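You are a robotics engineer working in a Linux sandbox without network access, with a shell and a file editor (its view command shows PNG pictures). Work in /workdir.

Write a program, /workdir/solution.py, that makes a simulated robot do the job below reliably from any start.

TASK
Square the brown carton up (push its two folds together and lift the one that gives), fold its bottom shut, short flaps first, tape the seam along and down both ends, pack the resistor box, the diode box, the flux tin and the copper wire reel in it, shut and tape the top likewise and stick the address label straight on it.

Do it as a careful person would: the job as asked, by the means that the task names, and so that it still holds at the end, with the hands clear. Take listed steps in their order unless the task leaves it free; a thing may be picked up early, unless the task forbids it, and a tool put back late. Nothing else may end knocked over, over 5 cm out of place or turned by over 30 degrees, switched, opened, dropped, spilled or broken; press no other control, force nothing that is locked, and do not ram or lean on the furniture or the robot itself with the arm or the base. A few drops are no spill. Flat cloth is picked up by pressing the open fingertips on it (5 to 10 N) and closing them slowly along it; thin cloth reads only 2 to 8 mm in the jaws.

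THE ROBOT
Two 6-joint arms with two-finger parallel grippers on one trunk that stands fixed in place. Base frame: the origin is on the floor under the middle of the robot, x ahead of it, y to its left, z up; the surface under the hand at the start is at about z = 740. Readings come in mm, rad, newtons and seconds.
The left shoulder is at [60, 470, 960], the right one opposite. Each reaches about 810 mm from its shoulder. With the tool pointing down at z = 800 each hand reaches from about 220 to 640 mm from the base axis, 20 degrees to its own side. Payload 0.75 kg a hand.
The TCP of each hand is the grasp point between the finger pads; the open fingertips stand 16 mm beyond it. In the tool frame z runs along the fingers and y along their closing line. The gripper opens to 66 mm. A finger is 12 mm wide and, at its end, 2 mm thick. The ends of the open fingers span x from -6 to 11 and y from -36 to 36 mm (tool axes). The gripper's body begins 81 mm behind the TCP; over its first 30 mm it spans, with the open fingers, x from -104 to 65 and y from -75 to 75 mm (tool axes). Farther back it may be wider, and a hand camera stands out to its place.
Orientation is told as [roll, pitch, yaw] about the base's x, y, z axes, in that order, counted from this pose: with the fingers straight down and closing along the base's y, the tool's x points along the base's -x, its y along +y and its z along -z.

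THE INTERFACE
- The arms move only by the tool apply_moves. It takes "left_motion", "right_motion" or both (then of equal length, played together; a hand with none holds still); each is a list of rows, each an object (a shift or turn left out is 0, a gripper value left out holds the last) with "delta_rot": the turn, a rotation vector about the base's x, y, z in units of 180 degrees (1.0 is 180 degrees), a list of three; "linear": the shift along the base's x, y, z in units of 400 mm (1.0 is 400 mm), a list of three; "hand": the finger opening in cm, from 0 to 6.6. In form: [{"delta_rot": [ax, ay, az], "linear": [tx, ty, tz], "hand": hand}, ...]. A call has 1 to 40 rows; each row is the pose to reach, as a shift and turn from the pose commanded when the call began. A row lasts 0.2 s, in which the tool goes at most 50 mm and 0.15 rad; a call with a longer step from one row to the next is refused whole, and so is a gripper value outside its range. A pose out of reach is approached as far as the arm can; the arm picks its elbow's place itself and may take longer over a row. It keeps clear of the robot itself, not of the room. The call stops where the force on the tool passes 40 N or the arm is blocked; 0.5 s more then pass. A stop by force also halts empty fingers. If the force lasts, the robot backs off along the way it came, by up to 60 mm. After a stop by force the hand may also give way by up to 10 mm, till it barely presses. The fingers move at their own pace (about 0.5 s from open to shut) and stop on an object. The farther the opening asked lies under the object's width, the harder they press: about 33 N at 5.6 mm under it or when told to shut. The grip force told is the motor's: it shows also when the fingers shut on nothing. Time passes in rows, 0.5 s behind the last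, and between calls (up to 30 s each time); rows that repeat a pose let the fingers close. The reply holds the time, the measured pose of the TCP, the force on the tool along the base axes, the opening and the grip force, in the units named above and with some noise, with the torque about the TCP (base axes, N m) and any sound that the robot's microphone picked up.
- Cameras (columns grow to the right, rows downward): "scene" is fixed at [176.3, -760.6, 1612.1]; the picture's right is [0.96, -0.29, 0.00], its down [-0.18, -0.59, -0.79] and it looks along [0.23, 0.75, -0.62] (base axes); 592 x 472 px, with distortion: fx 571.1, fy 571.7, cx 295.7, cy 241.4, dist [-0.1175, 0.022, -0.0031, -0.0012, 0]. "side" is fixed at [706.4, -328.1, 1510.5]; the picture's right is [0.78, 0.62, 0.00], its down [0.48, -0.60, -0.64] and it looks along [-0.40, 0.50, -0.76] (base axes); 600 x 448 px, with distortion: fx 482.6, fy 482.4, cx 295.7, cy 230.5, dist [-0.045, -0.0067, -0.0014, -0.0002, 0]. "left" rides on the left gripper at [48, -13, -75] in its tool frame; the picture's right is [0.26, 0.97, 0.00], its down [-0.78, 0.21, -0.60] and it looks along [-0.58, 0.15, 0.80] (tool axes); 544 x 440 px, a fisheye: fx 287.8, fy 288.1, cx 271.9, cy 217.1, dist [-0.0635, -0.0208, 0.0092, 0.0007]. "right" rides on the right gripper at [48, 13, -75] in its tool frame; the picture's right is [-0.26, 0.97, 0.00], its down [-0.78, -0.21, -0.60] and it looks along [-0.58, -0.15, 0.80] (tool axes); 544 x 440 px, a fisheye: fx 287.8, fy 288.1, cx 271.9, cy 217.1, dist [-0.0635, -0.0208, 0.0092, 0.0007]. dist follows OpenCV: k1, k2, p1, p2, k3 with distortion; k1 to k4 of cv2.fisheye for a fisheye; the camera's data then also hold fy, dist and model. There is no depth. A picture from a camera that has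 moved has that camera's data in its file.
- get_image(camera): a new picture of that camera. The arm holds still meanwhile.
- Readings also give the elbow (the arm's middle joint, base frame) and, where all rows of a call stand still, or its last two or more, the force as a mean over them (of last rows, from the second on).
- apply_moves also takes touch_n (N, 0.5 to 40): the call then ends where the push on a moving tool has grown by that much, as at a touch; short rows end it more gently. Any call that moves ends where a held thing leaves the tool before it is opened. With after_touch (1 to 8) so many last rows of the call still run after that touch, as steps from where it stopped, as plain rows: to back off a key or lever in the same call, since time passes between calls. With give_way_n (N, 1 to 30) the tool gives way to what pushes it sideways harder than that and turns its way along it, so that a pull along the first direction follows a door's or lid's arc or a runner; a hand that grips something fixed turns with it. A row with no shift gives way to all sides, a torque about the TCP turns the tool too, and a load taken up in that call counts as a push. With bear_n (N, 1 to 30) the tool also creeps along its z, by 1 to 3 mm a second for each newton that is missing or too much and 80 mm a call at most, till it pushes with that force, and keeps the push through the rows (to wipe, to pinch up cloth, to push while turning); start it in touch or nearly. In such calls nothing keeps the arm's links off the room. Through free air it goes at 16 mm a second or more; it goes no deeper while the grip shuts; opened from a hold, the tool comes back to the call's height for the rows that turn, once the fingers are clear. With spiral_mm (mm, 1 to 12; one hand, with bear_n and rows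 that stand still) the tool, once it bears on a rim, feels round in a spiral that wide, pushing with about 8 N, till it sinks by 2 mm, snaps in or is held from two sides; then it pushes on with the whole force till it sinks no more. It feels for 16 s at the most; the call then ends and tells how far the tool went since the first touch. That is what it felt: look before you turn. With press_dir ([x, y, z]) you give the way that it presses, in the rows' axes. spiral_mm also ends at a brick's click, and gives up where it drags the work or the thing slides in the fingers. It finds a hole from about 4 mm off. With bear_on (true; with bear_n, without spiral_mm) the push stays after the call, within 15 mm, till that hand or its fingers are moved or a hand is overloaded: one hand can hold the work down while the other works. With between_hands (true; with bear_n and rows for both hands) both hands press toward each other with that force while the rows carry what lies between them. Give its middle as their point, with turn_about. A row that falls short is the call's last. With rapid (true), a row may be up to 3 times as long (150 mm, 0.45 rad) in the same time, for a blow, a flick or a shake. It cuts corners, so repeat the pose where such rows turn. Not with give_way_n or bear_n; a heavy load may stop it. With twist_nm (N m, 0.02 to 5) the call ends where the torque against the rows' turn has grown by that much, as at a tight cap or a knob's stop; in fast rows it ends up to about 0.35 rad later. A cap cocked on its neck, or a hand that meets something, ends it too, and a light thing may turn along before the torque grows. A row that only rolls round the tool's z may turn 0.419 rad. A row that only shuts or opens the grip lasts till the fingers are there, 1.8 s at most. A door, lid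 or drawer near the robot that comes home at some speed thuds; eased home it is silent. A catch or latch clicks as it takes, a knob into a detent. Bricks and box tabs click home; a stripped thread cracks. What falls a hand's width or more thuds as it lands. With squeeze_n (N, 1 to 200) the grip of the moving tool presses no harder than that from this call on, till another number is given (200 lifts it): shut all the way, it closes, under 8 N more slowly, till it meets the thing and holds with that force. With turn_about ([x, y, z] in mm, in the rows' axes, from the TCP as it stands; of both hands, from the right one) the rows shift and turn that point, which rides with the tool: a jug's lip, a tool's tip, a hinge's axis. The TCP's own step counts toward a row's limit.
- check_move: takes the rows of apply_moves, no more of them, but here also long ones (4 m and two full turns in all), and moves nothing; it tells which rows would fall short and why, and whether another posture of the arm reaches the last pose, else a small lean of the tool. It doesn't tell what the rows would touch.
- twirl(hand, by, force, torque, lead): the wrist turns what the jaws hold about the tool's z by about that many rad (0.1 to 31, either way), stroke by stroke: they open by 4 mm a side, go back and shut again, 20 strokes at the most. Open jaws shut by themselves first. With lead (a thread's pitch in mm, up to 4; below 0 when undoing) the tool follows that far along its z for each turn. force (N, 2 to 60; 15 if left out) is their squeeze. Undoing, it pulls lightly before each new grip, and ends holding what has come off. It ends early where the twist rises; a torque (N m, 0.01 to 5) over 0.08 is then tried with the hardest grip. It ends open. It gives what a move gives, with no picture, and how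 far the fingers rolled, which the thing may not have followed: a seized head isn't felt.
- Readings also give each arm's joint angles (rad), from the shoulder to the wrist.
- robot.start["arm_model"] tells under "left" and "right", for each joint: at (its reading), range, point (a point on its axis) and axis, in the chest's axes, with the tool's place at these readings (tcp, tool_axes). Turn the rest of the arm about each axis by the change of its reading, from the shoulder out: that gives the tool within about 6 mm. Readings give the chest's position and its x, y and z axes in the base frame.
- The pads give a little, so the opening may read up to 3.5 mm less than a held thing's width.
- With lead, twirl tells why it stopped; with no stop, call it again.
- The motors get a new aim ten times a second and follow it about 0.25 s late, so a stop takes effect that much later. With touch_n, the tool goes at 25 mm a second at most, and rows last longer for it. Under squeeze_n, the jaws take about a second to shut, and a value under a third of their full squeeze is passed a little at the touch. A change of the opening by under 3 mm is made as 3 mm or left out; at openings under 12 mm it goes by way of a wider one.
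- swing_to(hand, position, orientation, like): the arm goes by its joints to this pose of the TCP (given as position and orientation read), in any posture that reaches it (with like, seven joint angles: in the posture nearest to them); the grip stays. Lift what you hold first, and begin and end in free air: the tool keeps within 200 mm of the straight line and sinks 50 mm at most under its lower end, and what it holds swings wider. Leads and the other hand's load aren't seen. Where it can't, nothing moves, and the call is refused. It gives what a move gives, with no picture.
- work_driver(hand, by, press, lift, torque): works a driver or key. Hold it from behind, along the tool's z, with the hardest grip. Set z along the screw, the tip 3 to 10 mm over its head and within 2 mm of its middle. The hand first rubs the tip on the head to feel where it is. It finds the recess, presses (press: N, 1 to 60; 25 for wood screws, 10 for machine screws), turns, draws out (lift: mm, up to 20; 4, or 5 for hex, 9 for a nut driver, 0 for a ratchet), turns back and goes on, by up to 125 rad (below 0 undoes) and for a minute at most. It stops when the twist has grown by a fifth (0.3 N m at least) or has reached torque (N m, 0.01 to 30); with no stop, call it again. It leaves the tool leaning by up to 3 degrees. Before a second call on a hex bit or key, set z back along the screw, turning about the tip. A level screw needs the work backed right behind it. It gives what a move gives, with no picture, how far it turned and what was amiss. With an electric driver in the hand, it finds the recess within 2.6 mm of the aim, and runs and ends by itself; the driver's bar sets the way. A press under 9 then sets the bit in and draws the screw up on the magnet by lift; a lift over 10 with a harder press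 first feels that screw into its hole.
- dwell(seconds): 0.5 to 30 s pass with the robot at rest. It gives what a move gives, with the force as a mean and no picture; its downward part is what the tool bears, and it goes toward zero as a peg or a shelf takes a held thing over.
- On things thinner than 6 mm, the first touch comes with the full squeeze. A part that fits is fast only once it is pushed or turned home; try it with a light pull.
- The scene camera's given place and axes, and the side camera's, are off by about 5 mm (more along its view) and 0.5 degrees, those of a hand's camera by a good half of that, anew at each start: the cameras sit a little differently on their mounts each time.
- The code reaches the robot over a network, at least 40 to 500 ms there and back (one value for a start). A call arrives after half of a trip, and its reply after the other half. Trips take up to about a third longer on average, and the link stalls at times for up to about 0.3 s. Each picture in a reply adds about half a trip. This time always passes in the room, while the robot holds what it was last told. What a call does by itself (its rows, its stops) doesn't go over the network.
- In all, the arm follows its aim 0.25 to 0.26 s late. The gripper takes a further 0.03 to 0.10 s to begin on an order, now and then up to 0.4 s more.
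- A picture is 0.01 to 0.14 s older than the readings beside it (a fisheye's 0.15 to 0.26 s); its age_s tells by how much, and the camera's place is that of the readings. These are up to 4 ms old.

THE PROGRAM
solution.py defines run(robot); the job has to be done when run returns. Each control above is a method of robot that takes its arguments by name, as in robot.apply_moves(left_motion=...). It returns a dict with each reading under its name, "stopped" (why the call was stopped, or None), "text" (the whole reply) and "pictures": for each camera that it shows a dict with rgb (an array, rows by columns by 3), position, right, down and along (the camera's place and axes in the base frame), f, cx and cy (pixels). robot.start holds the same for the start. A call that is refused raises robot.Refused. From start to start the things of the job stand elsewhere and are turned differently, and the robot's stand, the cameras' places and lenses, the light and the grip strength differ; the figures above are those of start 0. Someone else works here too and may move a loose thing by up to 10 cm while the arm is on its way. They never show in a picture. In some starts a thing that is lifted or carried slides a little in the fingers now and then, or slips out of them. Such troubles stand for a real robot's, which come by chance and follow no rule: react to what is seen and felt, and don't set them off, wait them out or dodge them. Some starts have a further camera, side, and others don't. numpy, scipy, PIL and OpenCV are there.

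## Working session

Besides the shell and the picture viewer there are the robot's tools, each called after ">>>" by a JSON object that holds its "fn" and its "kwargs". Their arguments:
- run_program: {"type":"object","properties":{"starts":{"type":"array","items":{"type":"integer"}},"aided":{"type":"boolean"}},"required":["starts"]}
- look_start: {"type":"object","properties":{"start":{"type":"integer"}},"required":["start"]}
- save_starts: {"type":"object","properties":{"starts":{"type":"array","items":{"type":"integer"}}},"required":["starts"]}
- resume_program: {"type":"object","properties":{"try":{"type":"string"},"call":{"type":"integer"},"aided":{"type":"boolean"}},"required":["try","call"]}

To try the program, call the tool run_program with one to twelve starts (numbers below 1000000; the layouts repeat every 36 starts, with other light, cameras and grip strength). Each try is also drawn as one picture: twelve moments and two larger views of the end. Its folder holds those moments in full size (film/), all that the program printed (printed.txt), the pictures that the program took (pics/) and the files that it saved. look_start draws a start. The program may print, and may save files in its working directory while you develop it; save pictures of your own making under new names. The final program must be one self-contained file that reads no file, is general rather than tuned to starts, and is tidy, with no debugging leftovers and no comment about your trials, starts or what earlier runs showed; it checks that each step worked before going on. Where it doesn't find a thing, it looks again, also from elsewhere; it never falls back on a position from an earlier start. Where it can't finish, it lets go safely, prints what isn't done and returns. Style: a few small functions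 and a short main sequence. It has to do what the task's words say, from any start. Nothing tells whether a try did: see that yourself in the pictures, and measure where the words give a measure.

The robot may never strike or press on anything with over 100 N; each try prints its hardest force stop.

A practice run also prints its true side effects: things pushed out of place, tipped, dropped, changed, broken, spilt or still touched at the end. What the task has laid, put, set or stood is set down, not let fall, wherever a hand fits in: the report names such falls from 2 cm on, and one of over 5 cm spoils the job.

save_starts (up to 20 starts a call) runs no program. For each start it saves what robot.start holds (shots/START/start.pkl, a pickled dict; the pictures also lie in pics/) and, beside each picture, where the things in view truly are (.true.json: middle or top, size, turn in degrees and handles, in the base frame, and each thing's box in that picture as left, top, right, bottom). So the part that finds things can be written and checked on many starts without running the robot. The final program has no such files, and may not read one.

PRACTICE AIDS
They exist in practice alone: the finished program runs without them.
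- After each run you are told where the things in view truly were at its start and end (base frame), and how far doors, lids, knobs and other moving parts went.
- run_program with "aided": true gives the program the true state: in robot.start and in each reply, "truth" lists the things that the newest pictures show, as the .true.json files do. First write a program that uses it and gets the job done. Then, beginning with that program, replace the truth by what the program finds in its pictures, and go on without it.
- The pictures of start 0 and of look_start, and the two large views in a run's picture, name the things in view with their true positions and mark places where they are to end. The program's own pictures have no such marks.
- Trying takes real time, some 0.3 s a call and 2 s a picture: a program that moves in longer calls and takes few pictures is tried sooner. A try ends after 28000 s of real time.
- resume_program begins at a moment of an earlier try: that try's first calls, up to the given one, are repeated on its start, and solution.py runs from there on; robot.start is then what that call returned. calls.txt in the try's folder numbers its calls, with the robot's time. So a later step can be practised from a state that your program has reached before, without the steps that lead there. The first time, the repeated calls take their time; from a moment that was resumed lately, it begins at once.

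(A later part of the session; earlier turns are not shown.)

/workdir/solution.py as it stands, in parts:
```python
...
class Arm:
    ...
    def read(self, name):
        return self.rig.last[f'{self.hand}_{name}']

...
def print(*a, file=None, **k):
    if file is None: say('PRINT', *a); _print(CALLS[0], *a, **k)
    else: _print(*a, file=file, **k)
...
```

>>> {"fn": "resume_program", "kwargs": {"try": "145_start4126", "call": 130, "aided": true}}

```text
start 4126: the program ran to its end; ended at 405 s after 68 calls; force stops 0; side effects: none; picture: runs/147_start4126/film.png
truly, at the start (base frame, mm): resistor box middle [287.0, 18.0, 755.0], turned -78.0 degrees; brown carton inside top [395.0, 345.0, 818.0], turned -90.0 degrees; diode box middle [409.0, 29.0, 754.0], turned -115.0 degrees; flux tin middle [416.0, -98.0, 753.0], turned -76.0 degrees; copper wire reel middle [320.0, -96.0, 756.0], turned -90.0 degrees; address label middle [545.0, -25.0, 815.0], turned -90.0 degrees; brown carton left wall middle [440.0, 380.0, 748.0], turned to 2.0 degrees (shut 90.0, open 0.0); red tape gun middle [443.0, 550.0, 769.0], turned 0.0 degrees; brown carton left bottom flap middle [355.0, 380.0, 748.0], turned to 0.0 degrees (shut 90.0, open 0.0); brown carton left top flap middle [525.0, 380.0, 748.0], turned to 0.0 degrees (shut 90.0, open 0.0); brown carton front bottom flap middle [351.0, 345.0, 742.0], turned to 0.0 degrees (shut 90.0, open 0.0); wiring chart middle [688.0, -390.0, 894.0], turned -90.0 degrees; brown carton front top flap middle [529.0, 345.0, 742.0], turned to 0.0 degrees (shut 90.0, open 0.0); brown carton back wall middle [440.0, 195.0, 751.0], turned to 178.0 degrees (shut 90.0, open 0.0); brown carton back bottom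 flap middle [351.0, 195.0, 751.0], turned to 0.0 degrees (shut 90.0, open 0.0); red banana plug middle [360.0, -226.0, 746.0], turned 90.0 degrees
truly, at the end (base frame, mm): resistor box middle [292.0, -30.0, 755.0], turned 179.0 degrees; brown carton inside top [395.0, 345.0, 818.0], turned -90.0 degrees; diode box middle [443.0, -38.0, 754.0], turned -178.0 degrees; flux tin middle [416.0, -98.0, 753.0], turned -76.0 degrees; copper wire reel middle [320.0, -96.0, 756.0], turned -90.0 degrees; address label middle [545.0, -25.0, 815.0], turned -90.0 degrees; blue banana plug middle [391.0, -188.0, 746.0], turned 90.0 degrees; brown carton back wall middle [440.0, 195.0, 751.0], turned to 178.0 degrees (shut 90.0, open 0.0); label feeder middle [571.0, -25.0, 777.0], turned -90.0 degrees; black banana plug middle [329.0, -191.0, 746.0], turned 90.0 degrees; brown carton back bottom flap middle [351.0, 195.0, 751.0], turned to 0.0 degrees (shut 90.0, open 0.0); brown carton right wall middle [440.0, 160.0, 744.0], turned to 2.0 degrees (shut 90.0, open 0.0); brown carton right bottom flap middle [355.0, 160.0, 744.0], turned to -0.0 degrees (shut 90.0, open 0.0); red banana plug middle [360.0, -226.0, 746.0], turned 90.0 degrees; yellow banana plug middle [422.0, -222.0, 746.0], turned 90.0 degrees; brown carton back top flap middle [529.0, 195.0, 751.0], turned to 0.0 degrees (shut 90.0, open 0.0)
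truly, parts that move: brown carton left wall turns from 90 (shut) to 0 (open) degrees: 2 at the start, 2 to 2 on the way, 2 at the end; brown carton left bottom flap turns from 90 (shut) to 0 (open) degrees: 0 at the start, 0 to 0 on the way, 0 at the end; brown carton left top flap turns from 90 (shut) to 0 (open) degrees: 0 at the start, 0 to 0 on the way, 0 at the end; brown carton front bottom flap turns from 90 (shut) to 0 (open) degrees: 0 at the start, 0 to 0 on the way, 0 at the end; brown carton front top flap turns from 90 (shut) to 0 (open) degrees: 0 at the start, 0 to 0 on the way, 0 at the end; brown carton back wall turns from 90 (shut) to 0 (open) degrees: 178 at the start, 178 to 178 on the way, 178 at the end; brown carton back bottom flap turns from 90 (shut) to 0 (open) degrees: 0 at the start, 0 to 0 on the way, 0 at the end; brown carton right bottom flap turns from 90 (shut) to 0 (open) degrees: -0 at the start, -0 to -0 on the way, -0 at the end
76 find the things: a pose was out of reach
```

```bash
cd /workdir; grep -h "slide\|PRINT\|good diode" runs/147_start4126/dev.txt | cut -c1-150 | sed 's/clear_table\///'
```

```text
76 PRINT find the things: a pose was out of reach
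99 find_things/find_good good diode box TRUE 478,-29,754 y-114  GOT 475,-27,754 y-113  q14,115 2.5s
99 park/find_goods/find_good good diode box TRUE 478,-29,754 y-114  GOT 475,-27,754 y-113  q14,115 2.4s
100    . park/draw_out/slide t344 l 332,430,1078 e-2,0,2 F5,-1,3 w66  
101    . park/draw_out/slide t346 r 469,-26,872 e0,-1,-1 F0,2,2 w20  
102    . park/draw_out/slide t348 r 469,-26,788 e0,-1,-2 F1,2,2 w20  
103    . park/draw_out/slide t349 r 468,-28,782 e1,1,4 F7,10,-2 w20  
104    . park/draw_out/slide t350 r 468,-27,784 e1,0,2 F-5,-4,0 w20  
105    . park/draw_out/slide t352 r 468,-26,780 e0,-1,-3 F-2,-2,1 w20  
106    . park/draw_out/slide t353 r 468,-25,778 e0,-1,-5 F0,0,2 w20  
107    . park/draw_out/slide t354 r 467,-28,769 e2,1,4 F0,2,2 w20  
108    . park/draw_out/slide t356 r 428,-28,769 e5,1,5 F7,7,0 w20  
109    . park/draw_out/slide t357 r 431,-25,873 e3,-1,0 F0,0,-3 w20  
115 park/draw_out/find_good good diode box TRUE 440,-30,754 y-115  GOT 437,-28,754 y-115  q0,130 2.3s
119 park/pick/find_good good diode box TRUE 440,-30,754 y-115  GOT 436,-29,754 y-115  q130 1.3s
137 park/find_good good diode box TRUE 443,-38,754 y-178  GOT 440,-36,754 y-178  q38,127 2.2s
```

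```bash
cd /workdir && python3 mk.py final && awk 'length>120' solution.py | wc -l && wc -l solution.py && diff solution.py final_v6.py | head -120
```

```text
0
2142 solution.py
1203c1203
<     arm.go(raised(start, 20), mm=18, exact=True)
---
>     arm.go(raised(start, 20), exact=True)
1209,1221d1208
< def best_press(good, away, blocks):
<     """The hand and the pose that have the most room to press on a good's top, which is to slide away."""
<     top = good.point(0, 0, good.shape['size'][2] / 2 - 2)
< 
<     def rated(hand, heading, tilt, off):
<         pose = at(top + off * away, aim(-heading * SIDE[hand], tilt))
<         reach = min(leeway(inverse(hand, near)) for near in (pose, raised(pose, 105)))
<         return min(clearance(hand_balls(pose, 20), blocks), 10, 400 * reach - 24) - tilt / 8 - off / 4, hand, pose
< 
<     ways = itertools.product(HANDS, range(0, 91, 15), (14, 24, 34, 44), (0, 6, 12))
<     return max(itertools.starmap(rated, ways), key=lambda way: way[0])[1:]
< 
< 
1223,1224c1210,1211
<     """Slide a good away from the label and its feeder if the open fingers would brush those."""
<     for _ in range(3):
---
>     """Slide a good away from the label if the open fingers would brush that."""
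>     for _ in range(2):
1228,1231c1215,1218
<         x, y, _ = label.local(good.p)
<         away = turn(Z, label.yaw - np.sign(y) * np.interp(x, (-55, -25), (0, 45))) @ -X
<         hand, (p, R) = best_press(good, away, obstacles(g, name))
<         slide(g.arms[hand], (p, R), (p + 35 * away, R), 6)
---
>         top = good.point(0, 0, good.shape['size'][2] / 2 - 2)
>         hand, R = max(((hand, aim(label.yaw - 45 * SIDE[hand], 14)) for hand in HANDS),
>                       key=lambda way: leeway(inverse(way[0], at(top, way[1]))))
>         slide(g.arms[hand], at(top, R), at(top - 35 * label.R[:, 0], R), 6)
```

```bash
cd /workdir && cp solution.py final_v7.py && rm -rf src_c22 && cp -r src src_c22 && python3 -c "import ast;ast.parse(open('solution.py').read());print('ok')"
```

```text
ok
```

>>> {"fn": "run_program", "kwargs": {"starts": [4137,4138,4139,4141,4142,4143,4144,4145,4146,4147,4148,4149]}}

```text
start 4137: the program ran to its end; ended at 1694 s after 862 calls; force stops 0; side effects: none; picture: runs/148_start4137/film.png
truly, at the start (base frame, mm): resistor box middle [318.0, -4.0, 755.0], turned -29.0 degrees; brown carton inside top [310.0, 333.0, 818.0], turned -83.0 degrees; diode box middle [455.0, 51.0, 754.0], turned -118.0 degrees; flux tin middle [536.0, -93.0, 753.0], turned -12.0 degrees; copper wire reel middle [317.0, -107.0, 756.0], turned -8.0 degrees; address label middle [565.0, 20.0, 815.0], turned -91.0 degrees; brown carton left wall middle [350.0, 373.0, 748.0], turned to 2.0 degrees (shut 90.0, open 0.0); brown carton left bottom flap middle [266.0, 363.0, 748.0], turned to 0.0 degrees (shut 90.0, open 0.0); brown carton front bottom flap middle [266.0, 328.0, 742.0], turned to 0.0 degrees (shut 90.0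, open 0.0); brown carton left top flap middle [434.0, 383.0, 748.0], turned to 0.0 degrees (shut 90.0, open 0.0); brown carton front top flap middle [443.0, 349.0, 742.0], turned to 0.0 degrees (shut 90.0, open 0.0); brown carton back wall middle [372.0, 189.0, 751.0], turned to 178.0 degrees (shut 90.0, open 0.0); brown carton back bottom flap middle [284.0, 179.0, 751.0], turned to 0.0 degrees (shut 90.0, open 0.0); brown carton back top flap middle [460.0, 200.0, 751.0], turned to 0.0 degrees (shut 90.0, open 0.0); brown carton right wall middle [376.0, 154.0, 744.0], turned to 2.0 degrees (shut 90.0, open 0.0); brown carton right bottom flap middle [292.0, 144.0, 744.0], turned to -0.0 degrees (shut 90.0, open 0.0)
truly, at the end (base frame, mm): brown carton middle [428.0, 122.0, 792.0], turned -146.0 degrees; resistor box middle [367.0, 135.0, 762.0], turned -55.0 degrees; brown carton inside top [385.0, 186.0, 748.0], turned -146.0 degrees; diode box middle [427.0, 169.0, 760.0], turned -54.0 degrees; flux tin middle [329.0, 193.0, 760.0], turned 111.0 degrees; copper wire reel middle [376.0, 227.0, 762.0], turned -152.0 degrees; address label middle [401.0, 155.0, 845.0], turned -56.0 degrees; green banana plug middle [298.0, -225.0, 746.0], turned 90.0 degrees; red banana plug middle [360.0, -227.0, 746.0], turned 90.0 degrees; black banana plug middle [329.0, -192.0, 746.0], turned 90.0 degrees; blue banana plug middle [391.0, -189.0, 746.0], turned 90.0 degrees; brown carton back top flap middle [358.0, 214.0, 843.0], turned to 90.3 degrees (shut 90.0, open 0.0); yellow banana plug middle [422.0, -223.0, 746.0], turned 90.0 degrees; brown carton left top flap middle [445.0, 224.0, 834.0], turned to 97.3 degrees (shut 90.0, open 0.0); brown carton back wall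 middle [337.0, 246.0, 792.0], turned to 92.6 degrees (shut 90.0, open 0.0); red tape gun middle [459.0, 549.0, 769.0], turned 4.0 degrees
truly, parts that move: brown carton left wall turns from 90 (shut) to 0 (open) degrees: 2 at the start, 2 to 135 on the way, 87.4 at the end; brown carton left bottom flap turns from 90 (shut) to 0 (open) degrees: 0 at the start, 0 to 166.9 on the way, 89.7 at the end; brown carton front bottom flap turns from 90 (shut) to 0 (open) degrees: 0 at the start, -2.7 to 90.6 on the way, 90 at the end; brown carton left top flap turns from 90 (shut) to 0 (open) degrees: 0 at the start, -8.9 to 163.6 on the way, 97.3 at the end; brown carton front top flap turns from 90 (shut) to 0 (open) degrees: 0 at the start, -99.9 to 90.5 on the way, 90.5 at the end; brown carton back wall turns from 90 (shut) to 0 (open) degrees: 178 at the start, 45 to 178 on the way, 92.6 at the end; brown carton back bottom flap turns from 90 (shut) to 0 (open) degrees: 0 at the start, -7.9 to 90.7 on the way, 90 at the end; brown carton back top flap turns from 90 (shut) to 0 (open) degrees: 0 at the start, -98.1 to 90.6 on the way, 90.3 at the end

start 4138: the program ran to its end; ended at 1569 s after 810 calls; force stops 0; side effects: none; picture: runs/148_start4138/film.png
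truly, at the start (base frame, mm): resistor box middle [321.0, 0.0, 755.0], turned -60.0 degrees; brown carton inside top [372.0, 366.0, 818.0], turned -93.0 degrees; diode box middle [425.0, 29.0, 754.0], turned -118.0 degrees; flux tin middle [459.0, -107.0, 753.0], turned 176.0 degrees; copper wire reel middle [382.0, -101.0, 756.0], turned 167.0 degrees; address label middle [565.0, -12.0, 815.0], turned -90.0 degrees; brown carton left wall middle [419.0, 398.0, 748.0], turned to 2.0 degrees (shut 90.0, open 0.0); brown carton left bottom flap middle [334.0, 404.0, 748.0], turned to 0.0 degrees (shut 90.0, open 0.0); brown carton front bottom flap middle [328.0, 369.0, 742.0], turned to 0.0 degrees (shut 90.0, open 0.0); brown carton back wall middle [408.0, 214.0, 751.0], turned to 178.0 degrees (shut 90.0, open 0.0); brown carton back bottom flap middle [319.0, 219.0, 751.0], turned to 0.0 degrees (shut 90.0, open 0.0); brown carton left top flap middle [503.0, 393.0, 748.0], turned to 0.0 degrees (shut 90.0, open 0.0); brown carton front top flap middle [505.0, 358.0, 742.0], turned to 0.0 degrees (shut 90.0, open 0.0); brown carton right bottom flap middle [321.0, 184.0, 744.0], turned to -0.0 degrees (shut 90.0, open 0.0); black banana plug middle [329.0, -191.0, 746.0], turned 90.0 degrees; brown carton right wall middle [405.0, 179.0, 744.0], turned to 2.0 degrees (shut 90.0, open 0.0)
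truly, at the end (base frame, mm): brown carton middle [429.0, 124.0, 792.0], turned -146.0 degrees; resistor box middle [376.0, 143.0, 762.0], turned -53.0 degrees; brown carton inside top [386.0, 188.0, 748.0], turned -146.0 degrees; diode box middle [430.0, 172.0, 760.0], turned -54.0 degrees; flux tin middle [324.0, 196.0, 760.0], turned -147.0 degrees; copper wire reel middle [379.0, 232.0, 762.0], turned -5.0 degrees; address label middle [402.0, 159.0, 845.0], turned -56.0 degrees; green banana plug middle [298.0, -224.0, 746.0], turned 90.0 degrees; red banana plug middle [360.0, -226.0, 746.0], turned 90.0 degrees; black banana plug middle [329.0, -191.0, 746.0], turned 90.0 degrees; blue banana plug middle [391.0, -188.0, 746.0], turned 90.0 degrees; yellow banana plug middle [422.0, -222.0, 746.0], turned 90.0 degrees; brown carton back top flap middle [359.0, 216.0, 843.0], turned to 90.2 degrees (shut 90.0, open 0.0); brown carton left top flap middle [446.0, 226.0, 833.0], turned to 99.4 degrees (shut 90.0, open 0.0); brown carton back wall middle [338.0, 247.0, 792.0], turned to 92.5 degrees (shut 90.0, open 0.0); red tape gun middle [437.0, 557.0, 769.0], turned 3.0 degrees
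truly, parts that move: brown carton left wall turns from 90 (shut) to 0 (open) degrees: 2 at the start, 2 to 135 on the way, 87.5 at the end; brown carton left bottom flap turns from 90 (shut) to 0 (open) degrees: 0 at the start, 0 to 163.7 on the way, 89.7 at the end; brown carton front bottom flap turns from 90 (shut) to 0 (open) degrees: 0 at the start, -3 to 90.5 on the way, 90 at the end; brown carton back wall turns from 90 (shut) to 0 (open) degrees: 178 at the start, 45 to 178 on the way, 92.5 at the end; brown carton back bottom flap turns from 90 (shut) to 0 (open) degrees: 0 at the start, -7.7 to 90.6 on the way, 90 at the end; brown carton left top flap turns from 90 (shut) to 0 (open) degrees: 0 at the start, -8.9 to 165.3 on the way, 99.4 at the end; brown carton front top flap turns from 90 (shut) to 0 (open) degrees: 0 at the start, -98.3 to 90.6 on the way, 90.6 at the end; brown carton right bottom flap turns from 90 (shut) to 0 (open) degrees: -0 at the start, -0 to 167.7 on the way, 89.7 at the end
pack the goods: it is not in the fingers

start 4139: the program ran to its end; ended at 1618 s after 789 calls; force stops 0; side effects: none; picture: runs/148_start4139/film.png
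truly, at the start (base frame, mm): resistor box middle [300.0, 16.0, 755.0], turned -114.0 degrees; brown carton inside top [382.0, 325.0, 818.0], turned -84.0 degrees; diode box middle [432.0, -15.0, 754.0], turned -75.0 degrees; flux tin middle [415.0, -111.0, 753.0], turned -58.0 degrees; copper wire reel middle [317.0, -85.0, 756.0], turned -82.0 degrees; address label middle [550.0, 10.0, 815.0], turned -85.0 degrees; brown carton left wall middle [422.0, 364.0, 748.0], turned to 2.0 degrees (shut 90.0, open 0.0); brown carton left bottom flap middle [338.0, 356.0, 748.0], turned to 0.0 degrees (shut 90.0, open 0.0); brown carton front bottom flap middle [338.0, 321.0, 742.0], turned to 0.0 degrees (shut 90.0, open 0.0); brown carton left top flap middle [507.0, 373.0, 748.0], turned to 0.0 degrees (shut 90.0, open 0.0); brown carton back wall middle [441.0, 180.0, 751.0], turned to 178.0 degrees (shut 90.0, open 0.0); brown carton back bottom flap middle [353.0, 171.0, 751.0], turned to 0.0 degrees (shut 90.0, open 0.0); brown carton front top flap middle [514.0, 339.0, 742.0], turned to 0.0 degrees (shut 90.0, open 0.0); black banana plug middle [329.0, -192.0, 746.0], turned 90.0 degrees; brown carton back top flap middle [530.0, 189.0, 751.0], turned to 0.0 degrees (shut 90.0, open 0.0); brown carton right bottom flap middle [360.0, 137.0, 744.0], turned to -0.0 degrees (shut 90.0, open 0.0)
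truly, at the end (base frame, mm): brown carton middle [417.0, 125.0, 792.0], turned -145.0 degrees; resistor box middle [365.0, 143.0, 761.0], turned -54.0 degrees; brown carton inside top [373.0, 188.0, 748.0], turned -145.0 degrees; diode box middle [417.0, 172.0, 760.0], turned -53.0 degrees; copper wire reel middle [360.0, 233.0, 762.0], turned 27.0 degrees; address label middle [387.0, 157.0, 845.0], turned -55.0 degrees; green banana plug middle [298.0, -225.0, 746.0], turned 90.0 degrees; red banana plug middle [360.0, -227.0, 746.0], turned 90.0 degrees; black banana plug middle [329.0, -192.0, 746.0], turned 90.0 degrees; blue banana plug middle [391.0, -189.0, 746.0], turned 90.0 degrees; brown carton back top flap middle [345.0, 216.0, 843.0], turned to 90.1 degrees (shut 90.0, open 0.0); yellow banana plug middle [422.0, -223.0, 746.0], turned 90.0 degrees; brown carton left top flap middle [431.0, 227.0, 836.0], turned to 94.1 degrees (shut 90.0, open 0.0); brown carton back wall middle [323.0, 247.0, 792.0], turned to 92.6 degrees (shut 90.0, open 0.0); brown carton left wall middle [462.0, 250.0, 792.0], turned to 87.4 degrees (shut 90.0, open 0.0); brown carton front top flap middle [395.0, 156.0, 843.0], turned to 90.4 degrees (shut 90.0, open 0.0)
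truly, parts that move: brown carton left wall turns from 90 (shut) to 0 (open) degrees: 2 at the start, 2 to 135 on the way, 87.4 at the end; brown carton left bottom flap turns from 90 (shut) to 0 (open) degrees: 0 at the start, 0 to 162.9 on the way, 89.7 at the end; brown carton front bottom flap turns from 90 (shut) to 0 (open) degrees: 0 at the start, -1.3 to 90.5 on the way, 90 at the end; brown carton left top flap turns from 90 (shut) to 0 (open) degrees: 0 at the start, -4.4 to 158.3 on the way, 94.1 at the end; brown carton back wall turns from 90 (shut) to 0 (open) degrees: 178 at the start, 45 to 178 on the way, 92.6 at the end; brown carton back bottom flap turns from 90 (shut) to 0 (open) degrees: 0 at the start, -6.1 to 90.5 on the way, 90 at the end; brown carton front top flap turns from 90 (shut) to 0 (open) degrees: 0 at the start, -90.9 to 90.4 on the way, 90.4 at the end; brown carton back top flap turns from 90 (shut) to 0 (open) degrees: 0 at the start, -97.6 to 90.5 on the way, 90.1 at the end

start 4141: the program ran to its end; ended at 1565 s after 800 calls; force stops 1, the hardest at 40 N; side effects: none; picture: runs/148_start4141/film.png
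truly, at the start (base frame, mm): resistor box middle [595.0, 183.0, 755.0], turned -86.0 degrees; brown carton inside top [376.0, 333.0, 818.0], turned -88.0 degrees; diode box middle [393.0, -93.0, 754.0], turned -174.0 degrees; flux tin middle [307.0, 23.0, 753.0], turned -7.0 degrees; copper wire reel middle [471.0, 22.0, 756.0], turned -63.0 degrees; address label middle [575.0, -29.0, 815.0], turned -92.0 degrees; brown carton right bottom flap middle [341.0, 147.0, 744.0], turned to -0.0 degrees (shut 90.0, open 0.0); brown carton left bottom flap middle [335.0, 367.0, 748.0], turned to 0.0 degrees (shut 90.0, open 0.0); brown carton back bottom flap middle [336.0, 182.0, 751.0], turned to 0.0 degrees (shut 90.0, open 0.0); brown carton front bottom flap middle [332.0, 332.0, 742.0], turned to 0.0 degrees (shut 90.0, open 0.0); brown carton left wall middle [420.0, 370.0, 748.0], turned to 2.0 degrees (shut 90.0, open 0.0); brown carton right wall middle [426.0, 149.0, 744.0], turned to 2.0 degrees (shut 90.0, open 0.0); brown carton back wall middle [425.0, 185.0, 751.0], turned to 178.0 degrees (shut 90.0, open 0.0); black banana plug middle [329.0, -192.0, 746.0], turned 90.0 degrees; brown carton left top flap middle [505.0, 372.0, 748.0], turned to 0.0 degrees (shut 90.0, open 0.0); brown carton front top flap middle [510.0, 337.0, 742.0], turned to 0.0 degrees (shut 90.0, open 0.0)
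truly, at the end (base frame, mm): brown carton middle [421.0, 124.0, 792.0], turned -146.0 degrees; resistor box middle [373.0, 145.0, 761.0], turned -55.0 degrees; brown carton inside top [378.0, 187.0, 748.0], turned -146.0 degrees; diode box middle [423.0, 172.0, 760.0], turned -55.0 degrees; flux tin middle [318.0, 196.0, 760.0], turned 106.0 degrees; address label middle [392.0, 157.0, 845.0], turned -56.0 degrees; green banana plug middle [298.0, -225.0, 746.0], turned 90.0 degrees; red banana plug middle [360.0, -227.0, 746.0], turned 90.0 degrees; black banana plug middle [329.0, -192.0, 746.0], turned 90.0 degrees; blue banana plug middle [391.0, -189.0, 746.0], turned 90.0 degrees; brown carton back top flap middle [351.0, 216.0, 843.0], turned to 90.1 degrees (shut 90.0, open 0.0); yellow banana plug middle [422.0, -223.0, 746.0], turned 90.0 degrees; brown carton left top flap middle [437.0, 226.0, 836.0], turned to 94.6 degrees (shut 90.0, open 0.0); brown carton back wall middle [329.0, 247.0, 792.0], turned to 92.5 degrees (shut 90.0, open 0.0); brown carton front top flap middle [399.0, 155.0, 843.0], turned to 90.5 degrees (shut 90.0, open 0.0); brown carton left wall middle [468.0, 248.0, 792.0], turned to 87.5 degrees (shut 90.0, open 0.0)
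truly, parts that move: brown carton right bottom flap turns from 90 (shut) to 0 (open) degrees: -0 at the start, -0 to 165.8 on the way, 89.7 at the end; brown carton left bottom flap turns from 90 (shut) to 0 (open) degrees: 0 at the start, 0 to 168.5 on the way, 89.7 at the end; brown carton back bottom flap turns from 90 (shut) to 0 (open) degrees: 0 at the start, -7.3 to 90.6 on the way, 90 at the end; brown carton front bottom flap turns from 90 (shut) to 0 (open) degrees: 0 at the start, -2.7 to 90.4 on the way, 90 at the end; brown carton left wall turns from 90 (shut) to 0 (open) degrees: 2 at the start, 2 to 135 on the way, 87.5 at the end; brown carton right wall turns from 90 (shut) to 0 (open) degrees: 2 at the start, 2 to 135 on the way, 87.5 at the end; brown carton back wall turns from 90 (shut) to 0 (open) degrees: 178 at the start, 45 to 178 on the way, 92.5 at the end; brown carton left top flap turns from 90 (shut) to 0 (open) degrees: 0 at the start, -9.5 to 160.4 on the way, 94.6 at the end
square the carton up: stopped in row 2 (right hand): the force on the tool passed its limit at 40 N (the readings are from after the stop); the commanded pose is now the measured one

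start 4142: the program ran to its end; ended at 1675 s after 836 calls; force stops 0; side effects: none; picture: runs/148_start4142/film.png
truly, at the start (base frame, mm): resistor box middle [321.0, 31.0, 755.0], turned 27.0 degrees; brown carton inside top [405.0, 357.0, 818.0], turned -88.0 degrees; diode box middle [442.0, 46.0, 754.0], turned -68.0 degrees; flux tin middle [444.0, -86.0, 753.0], turned -33.0 degrees; copper wire reel middle [354.0, -105.0, 756.0], turned 40.0 degrees; address label middle [545.0, -37.0, 815.0], turned -79.0 degrees; brown carton right bottom flap middle [369.0, 171.0, 744.0], turned to -0.0 degrees (shut 90.0, open 0.0); brown carton left bottom flap middle [363.0, 391.0, 748.0], turned to 0.0 degrees (shut 90.0, open 0.0); black banana plug middle [329.0, -192.0, 746.0], turned 90.0 degrees; brown carton front bottom flap middle [360.0, 355.0, 742.0], turned to 0.0 degrees (shut 90.0, open 0.0); brown carton back bottom flap middle [364.0, 206.0, 751.0], turned to 0.0 degrees (shut 90.0, open 0.0); blue banana plug middle [391.0, -189.0, 746.0], turned 90.0 degrees; brown carton left wall middle [448.0, 393.0, 748.0], turned to 2.0 degrees (shut 90.0, open 0.0); green banana plug middle [298.0, -225.0, 746.0], turned 90.0 degrees; brown carton right wall middle [454.0, 173.0, 744.0], turned to 2.0 degrees (shut 90.0, open 0.0); red banana plug middle [360.0, -227.0, 746.0], turned 90.0 degrees
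truly, at the end (base frame, mm): brown carton middle [426.0, 125.0, 792.0], turned -146.0 degrees; resistor box middle [373.0, 143.0, 762.0], turned 127.0 degrees; brown carton inside top [383.0, 188.0, 748.0], turned -146.0 degrees; diode box middle [425.0, 173.0, 760.0], turned -53.0 degrees; flux tin middle [322.0, 197.0, 760.0], turned 121.0 degrees; copper wire reel middle [373.0, 230.0, 762.0], turned -133.0 degrees; address label middle [400.0, 159.0, 845.0], turned -55.0 degrees; green banana plug middle [298.0, -225.0, 746.0], turned 90.0 degrees; red banana plug middle [360.0, -227.0, 746.0], turned 90.0 degrees; black banana plug middle [329.0, -192.0, 746.0], turned 90.0 degrees; blue banana plug middle [391.0, -189.0, 746.0], turned 90.0 degrees; yellow banana plug middle [422.0, -223.0, 746.0], turned 90.0 degrees; brown carton back top flap middle [356.0, 217.0, 843.0], turned to 90.3 degrees (shut 90.0, open 0.0); brown carton back wall middle [334.0, 248.0, 792.0], turned to 92.6 degrees (shut 90.0, open 0.0); brown carton left top flap middle [442.0, 227.0, 834.0], turned to 97.2 degrees (shut 90.0, open 0.0); red tape gun middle [461.0, 547.0, 769.0], turned -1.0 degrees
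truly, parts that move: brown carton right bottom flap turns from 90 (shut) to 0 (open) degrees: -0 at the start, -0 to 164.8 on the way, 89.7 at the end; brown carton left bottom flap turns from 90 (shut) to 0 (open) degrees: 0 at the start, 0 to 164.9 on the way, 89.7 at the end; brown carton front bottom flap turns from 90 (shut) to 0 (open) degrees: 0 at the start, -1.5 to 90.5 on the way, 90 at the end; brown carton back bottom flap turns from 90 (shut) to 0 (open) degrees: 0 at the start, -6.9 to 90.5 on the way, 90 at the end; brown carton left wall turns from 90 (shut) to 0 (open) degrees: 2 at the start, 2 to 135 on the way, 87.4 at the end; brown carton right wall turns from 90 (shut) to 0 (open) degrees: 2 at the start, 2 to 135 on the way, 87.4 at the end; brown carton back wall turns from 90 (shut) to 0 (open) degrees: 178 at the start, 45 to 178 on the way, 92.6 at the end; brown carton right top flap turns from 90 (shut) to 0 (open) degrees: -0 at the start, -0 to 162.6 on the way, 97.8 at the end

start 4143: the program ran to its end; ended at 1688 s after 854 calls; force stops 0; side effects: none; picture: runs/148_start4143/film.png
truly, at the start (base frame, mm): resistor box middle [330.0, 0.0, 755.0], turned -151.0 degrees; brown carton inside top [414.0, 334.0, 818.0], turned -96.0 degrees; diode box middle [479.0, 16.0, 754.0], turned -110.0 degrees; flux tin middle [473.0, -76.0, 753.0], turned 138.0 degrees; copper wire reel middle [341.0, -102.0, 756.0], turned 139.0 degrees; address label middle [584.0, -27.0, 815.0], turned -84.0 degrees; brown carton front bottom flap middle [370.0, 339.0, 742.0], turned to 0.0 degrees (shut 90.0, open 0.0); brown carton left bottom flap middle [377.0, 373.0, 748.0], turned to 0.0 degrees (shut 90.0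, open 0.0); brown carton back bottom flap middle [354.0, 190.0, 751.0], turned to 0.0 degrees (shut 90.0, open 0.0); brown carton left wall middle [462.0, 364.0, 748.0], turned to 2.0 degrees (shut 90.0, open 0.0); brown carton back wall middle [442.0, 180.0, 751.0], turned to 178.0 degrees (shut 90.0, open 0.0); brown carton left top flap middle [546.0, 355.0, 748.0], turned to 0.0 degrees (shut 90.0, open 0.0); brown carton front top flap middle [546.0, 320.0, 742.0], turned to 0.0 degrees (shut 90.0, open 0.0); brown carton back top flap middle [531.0, 171.0, 751.0], turned to 0.0 degrees (shut 90.0, open 0.0); red tape gun middle [457.0, 560.0, 769.0], turned 0.0 degrees; wiring chart middle [687.0, -390.0, 894.0], turned -90.0 degrees
truly, at the end (base frame, mm): brown carton middle [431.0, 115.0, 792.0], turned -147.0 degrees; resistor box middle [385.0, 141.0, 773.0], turned 119.0 degrees; brown carton inside top [390.0, 180.0, 748.0], turned -147.0 degrees; diode box middle [432.0, 164.0, 760.0], turned -55.0 degrees; flux tin middle [337.0, 194.0, 760.0], turned -138.0 degrees; copper wire reel middle [382.0, 221.0, 762.0], turned -67.0 degrees; address label middle [405.0, 147.0, 845.0], turned -58.0 degrees; green banana plug middle [298.0, -225.0, 746.0], turned 90.0 degrees; red banana plug middle [360.0, -227.0, 746.0], turned 90.0 degrees; black banana plug middle [329.0, -192.0, 746.0], turned 90.0 degrees; blue banana plug middle [391.0, -189.0, 746.0], turned 90.0 degrees; yellow banana plug middle [422.0, -223.0, 746.0], turned 90.0 degrees; brown carton back top flap middle [364.0, 209.0, 843.0], turned to 90.4 degrees (shut 90.0, open 0.0); brown carton left top flap middle [450.0, 217.0, 833.0], turned to 98.9 degrees (shut 90.0, open 0.0);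 brown carton back wall middle [343.0, 241.0, 792.0], turned to 92.6 degrees (shut 90.0, open 0.0); red tape gun middle [466.0, 560.0, 769.0], turned 0.0 degrees
truly, parts that move: brown carton front bottom flap turns from 90 (shut) to 0 (open) degrees: 0 at the start, -1.5 to 90.6 on the way, 90 at the end; brown carton left bottom flap turns from 90 (shut) to 0 (open) degrees: 0 at the start, 0 to 165.6 on the way, 89.7 at the end; brown carton back bottom flap turns from 90 (shut) to 0 (open) degrees: 0 at the start, -7.9 to 90.6 on the way, 90 at the end; brown carton left wall turns from 90 (shut) to 0 (open) degrees: 2 at the start, 2 to 135 on the way, 87.4 at the end; brown carton back wall turns from 90 (shut) to 0 (open) degrees: 178 at the start, 45 to 178 on the way, 92.6 at the end; brown carton left top flap turns from 90 (shut) to 0 (open) degrees: 0 at the start, -8.1 to 165.3 on the way, 98.9 at the end; brown carton front top flap turns from 90 (shut) to 0 (open) degrees: 0 at the start, -101.1 to 90.6 on the way, 90.6 at the end; brown carton back top flap turns from 90 (shut) to 0 (open) degrees: 0 at the start, -100 to 90.6 on the way, 90.4 at the end

start 4144: the program ran to its end; ended at 1771 s after 863 calls; force stops 0; side effects: none; picture: runs/148_start4144/film.png
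truly, at the start (base frame, mm): brown carton middle [519.0, 334.0, 742.0], turned -113.0 degrees; resistor box middle [323.0, 25.0, 755.0], turned 44.0 degrees; brown carton inside top [478.0, 351.0, 818.0], turned -113.0 degrees; diode box middle [432.0, 20.0, 754.0], turned -8.0 degrees; flux tin middle [405.0, -76.0, 753.0], turned 132.0 degrees; copper wire reel middle [312.0, -112.0, 756.0], turned -17.0 degrees; address label middle [579.0, -29.0, 815.0], turned -86.0 degrees; brown carton back bottom flap middle [378.0, 231.0, 751.0], turned to 0.0 degrees (shut 90.0, open 0.0); brown carton right bottom flap middle [368.0, 197.0, 744.0], turned to -0.0 degrees (shut 90.0, open 0.0); brown carton front bottom flap middle [437.0, 369.0, 742.0], turned to 0.0 degrees (shut 90.0, open 0.0); brown carton back wall middle [460.0, 196.0, 751.0], turned to 178.0 degrees (shut 90.0, open 0.0); brown carton left bottom flap middle [454.0, 399.0, 748.0], turned to 0.0 degrees (shut 90.0, open 0.0); brown carton left wall middle [532.0, 366.0, 748.0], turned to 2.0 degrees (shut 90.0, open 0.0); black banana plug middle [329.0, -191.0, 746.0], turned 90.0 degrees; brown carton back top flap middle [542.0, 161.0, 751.0], turned to 0.0 degrees (shut 90.0, open 0.0); blue banana plug middle [391.0, -188.0, 746.0], turned 90.0 degrees
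truly, at the end (base frame, mm): brown carton middle [422.0, 125.0, 792.0], turned -147.0 degrees; resistor box middle [371.0, 147.0, 761.0], turned -54.0 degrees; brown carton inside top [380.0, 189.0, 748.0], turned -147.0 degrees; diode box middle [428.0, 173.0, 761.0], turned -55.0 degrees; flux tin middle [325.0, 202.0, 760.0], turned -40.0 degrees; copper wire reel middle [369.0, 232.0, 762.0], turned -160.0 degrees; address label middle [396.0, 160.0, 845.0], turned -57.0 degrees; green banana plug middle [298.0, -224.0, 746.0], turned 90.0 degrees; red banana plug middle [360.0, -226.0, 746.0], turned 90.0 degrees; black banana plug middle [329.0, -191.0, 746.0], turned 90.0 degrees; blue banana plug middle [391.0, -188.0, 746.0], turned 90.0 degrees; brown carton back top flap middle [354.0, 218.0, 843.0], turned to 90.1 degrees (shut 90.0, open 0.0); yellow banana plug middle [422.0, -222.0, 746.0], turned 90.0 degrees; brown carton left top flap middle [440.0, 226.0, 835.0], turned to 96.6 degrees (shut 90.0, open 0.0); brown carton back wall middle [333.0, 250.0, 792.0], turned to 92.6 degrees (shut 90.0, open 0.0); red tape gun middle [444.0, 544.0, 769.0], turned 6.0 degrees
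truly, parts that move: brown carton back bottom flap turns from 90 (shut) to 0 (open) degrees: 0 at the start, -5.7 to 90.5 on the way, 90 at the end; brown carton right bottom flap turns from 90 (shut) to 0 (open) degrees: -0 at the start, -0 to 162.8 on the way, 89.7 at the end; brown carton front bottom flap turns from 90 (shut) to 0 (open) degrees: 0 at the start, -1.5 to 90.5 on the way, 90 at the end; brown carton back wall turns from 90 (shut) to 0 (open) degrees: 178 at the start, 45 to 178 on the way, 92.6 at the end; brown carton left bottom flap turns from 90 (shut) to 0 (open) degrees: 0 at the start, 0 to 163.4 on the way, 89.7 at the end; brown carton left wall turns from 90 (shut) to 0 (open) degrees: 2 at the start, 2 to 124.3 on the way, 87.4 at the end; brown carton back top flap turns from 90 (shut) to 0 (open) degrees: 0 at the start, -99.1 to 90.5 on the way, 90.1 at the end; brown carton right top flap turns from 90 (shut) to 0 (open) degrees: -0 at the start, -0 to 167.7 on the way, 98 at the end
square the carton up: a fingertip slides over its fold

start 4145: the program ran to its end; ended at 1695 s after 778 calls; force stops 0; side effects: none; picture: runs/148_start4145/film.png
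truly, at the start (base frame, mm): resistor box middle [307.0, 37.0, 755.0], turned -112.0 degrees; brown carton inside top [440.0, 340.0, 818.0], turned -86.0 degrees; diode box middle [459.0, 19.0, 754.0], turned -171.0 degrees; flux tin middle [458.0, -87.0, 753.0], turned 157.0 degrees; copper wire reel middle [367.0, -69.0, 756.0], turned -128.0 degrees; address label middle [551.0, -7.0, 815.0], turned -94.0 degrees; brown carton left bottom flap middle [398.0, 372.0, 748.0], turned to 0.0 degrees (shut 90.0, open 0.0); brown carton front bottom flap middle [396.0, 337.0, 742.0], turned to 0.0 degrees (shut 90.0, open 0.0); brown carton left wall middle [482.0, 378.0, 748.0], turned to 2.0 degrees (shut 90.0, open 0.0); brown carton left top flap middle [567.0, 384.0, 748.0], turned to 0.0 degrees (shut 90.0, open 0.0); brown carton front top flap middle [573.0, 349.0, 742.0], turned to 0.0 degrees (shut 90.0, open 0.0); brown carton back bottom flap middle [406.0, 188.0, 751.0], turned to 0.0 degrees (shut 90.0, open 0.0); brown carton back wall middle [495.0, 194.0, 751.0], turned to 178.0 degrees (shut 90.0, open 0.0); red tape gun middle [439.0, 554.0, 769.0], turned 1.0 degrees; brown carton right bottom flap middle [412.0, 153.0, 744.0], turned to -0.0 degrees (shut 90.0, open 0.0); brown carton right wall middle [497.0, 158.0, 744.0], turned to 2.0 degrees (shut 90.0, open 0.0)
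truly, at the end (base frame, mm): brown carton middle [426.0, 128.0, 792.0], turned -146.0 degrees; resistor box middle [375.0, 147.0, 761.0], turned -55.0 degrees; diode box middle [425.0, 176.0, 760.0], turned 126.0 degrees; flux tin middle [323.0, 197.0, 760.0], turned -40.0 degrees; copper wire reel middle [368.0, 237.0, 762.0], turned 12.0 degrees; address label middle [398.0, 162.0, 845.0], turned -56.0 degrees; green banana plug middle [298.0, -225.0, 746.0], turned 90.0 degrees; red banana plug middle [360.0, -227.0, 746.0], turned 90.0 degrees; black banana plug middle [329.0, -192.0, 746.0], turned 90.0 degrees; blue banana plug middle [391.0, -189.0, 746.0], turned 90.0 degrees; yellow banana plug middle [422.0, -223.0, 746.0], turned 90.0 degrees; brown carton back top flap middle [356.0, 220.0, 843.0], turned to 90.2 degrees (shut 90.0, open 0.0); brown carton left top flap middle [443.0, 230.0, 834.0], turned to 97.1 degrees (shut 90.0, open 0.0); brown carton back wall middle [335.0, 251.0, 792.0], turned to 92.6 degrees (shut 90.0, open 0.0); red tape gun middle [435.0, 551.0, 769.0], turned 1.0 degrees; brown carton front top flap middle [405.0, 159.0, 843.0], turned to 90.5 degrees (shut 90.0, open 0.0)
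truly, parts that move: brown carton left bottom flap turns from 90 (shut) to 0 (open) degrees: 0 at the start, 0 to 165.7 on the way, 89.7 at the end; brown carton front bottom flap turns from 90 (shut) to 0 (open) degrees: 0 at the start, -1.5 to 90.5 on the way, 90 at the end; brown carton left wall turns from 90 (shut) to 0 (open) degrees: 2 at the start, 2 to 135 on the way, 87.4 at the end; brown carton left top flap turns from 90 (shut) to 0 (open) degrees: 0 at the start, -9.6 to 163.6 on the way, 97.1 at the end; brown carton front top flap turns from 90 (shut) to 0 (open) degrees: 0 at the start, -87.3 to 90.5 on the way, 90.5 at the end; brown carton back bottom flap turns from 90 (shut) to 0 (open) degrees: 0 at the start, -6.8 to 90.6 on the way, 90 at the end; brown carton back wall turns from 90 (shut) to 0 (open) degrees: 178 at the start, 45 to 178 on the way, 92.6 at the end; brown carton right bottom flap turns from 90 (shut) to 0 (open) degrees: -0 at the start, -0 to 160.8 on the way, 89.7 at the end

start 4146: the program ran to its end; ended at 2133 s after 1032 calls; force stops 1, the hardest at 40 N; side effects: none; picture: runs/148_start4146/film.png
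truly, at the start (base frame, mm): resistor box middle [318.0, 26.0, 755.0], turned 92.0 degrees; brown carton inside top [477.0, 347.0, 818.0], turned -119.0 degrees; diode box middle [444.0, 30.0, 754.0], turned -112.0 degrees; flux tin middle [475.0, -75.0, 753.0], turned 89.0 degrees; copper wire reel middle [330.0, -96.0, 756.0], turned -98.0 degrees; address label middle [556.0, 4.0, 815.0], turned -93.0 degrees; brown carton back bottom flap middle [366.0, 237.0, 751.0], turned to 0.0 degrees (shut 90.0, open 0.0); black banana plug middle [329.0, -192.0, 746.0], turned 90.0 degrees; brown carton right wall middle [426.0, 163.0, 744.0], turned to 2.0 degrees (shut 90.0, open 0.0); brown carton right bottom flap middle [352.0, 205.0, 744.0], turned to -0.0 degrees (shut 90.0, open 0.0); brown carton front bottom flap middle [439.0, 368.0, 742.0], turned to 0.0 degrees (shut 90.0, open 0.0); blue banana plug middle [391.0, -189.0, 746.0], turned 90.0 degrees; brown carton left bottom flap middle [459.0, 397.0, 748.0], turned to 0.0 degrees (shut 90.0, open 0.0); green banana plug middle [298.0, -225.0, 746.0], turned 90.0 degrees; brown carton back wall middle [444.0, 194.0, 751.0], turned to 178.0 degrees (shut 90.0, open 0.0); red banana plug middle [360.0, -227.0, 746.0], turned 90.0 degrees
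truly, at the end (base frame, mm): brown carton middle [425.0, 126.0, 792.0], turned -146.0 degrees; resistor box middle [375.0, 148.0, 761.0], turned 127.0 degrees; brown carton inside top [381.0, 189.0, 748.0], turned -146.0 degrees; diode box middle [433.0, 176.0, 761.0], turned -53.0 degrees; flux tin middle [321.0, 202.0, 760.0], turned -122.0 degrees; copper wire reel middle [373.0, 234.0, 762.0], turned 54.0 degrees; address label middle [400.0, 162.0, 845.0], turned -55.0 degrees; green banana plug middle [298.0, -225.0, 746.0], turned 90.0 degrees; red banana plug middle [360.0, -227.0, 746.0], turned 90.0 degrees; black banana plug middle [329.0, -192.0, 746.0], turned 90.0 degrees; blue banana plug middle [391.0, -189.0, 746.0], turned 90.0 degrees; yellow banana plug middle [422.0, -223.0, 746.0], turned 90.0 degrees; brown carton back top flap middle [354.0, 217.0, 843.0], turned to 90.1 degrees (shut 90.0, open 0.0); brown carton left top flap middle [441.0, 228.0, 836.0], turned to 94.9 degrees (shut 90.0, open 0.0); brown carton back wall middle [333.0, 249.0, 792.0], turned to 92.6 degrees (shut 90.0, open 0.0); red tape gun middle [427.0, 548.0, 769.0], turned 2.0 degrees
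truly, parts that move: brown carton back bottom flap turns from 90 (shut) to 0 (open) degrees: 0 at the start, -5.9 to 90.6 on the way, 90 at the end; brown carton right wall turns from 90 (shut) to 0 (open) degrees: 2 at the start, 2 to 135 on the way, 87.4 at the end; brown carton right bottom flap turns from 90 (shut) to 0 (open) degrees: -0 at the start, -0 to 164.3 on the way, 89.7 at the end; brown carton front bottom flap turns from 90 (shut) to 0 (open) degrees: 0 at the start, -3 to 90.5 on the way, 90 at the end; brown carton left bottom flap turns from 90 (shut) to 0 (open) degrees: 0 at the start, 0 to 163.4 on the way, 89.7 at the end; brown carton back wall turns from 90 (shut) to 0 (open) degrees: 178 at the start, 45 to 178 on the way, 92.6 at the end; brown carton back top flap turns from 90 (shut) to 0 (open) degrees: 0 at the start, -92.3 to 90.5 on the way, 90.1 at the end; brown carton right top flap turns from 90 (shut) to 0 (open) degrees: -0 at the start, -0 to 161 on the way, 96.2 at the end
pack the goods: it is not in the fingers
move the diode box out of the way: stopped in row 3 (left hand): the force on the tool passed its limit at 40 N (the readings are from after the stop); the commanded pose is now the measured one

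start 4147: the program ran to its end; ended at 1804 s after 906 calls; force stops 0; side effects: none; picture: runs/148_start4147/film.png
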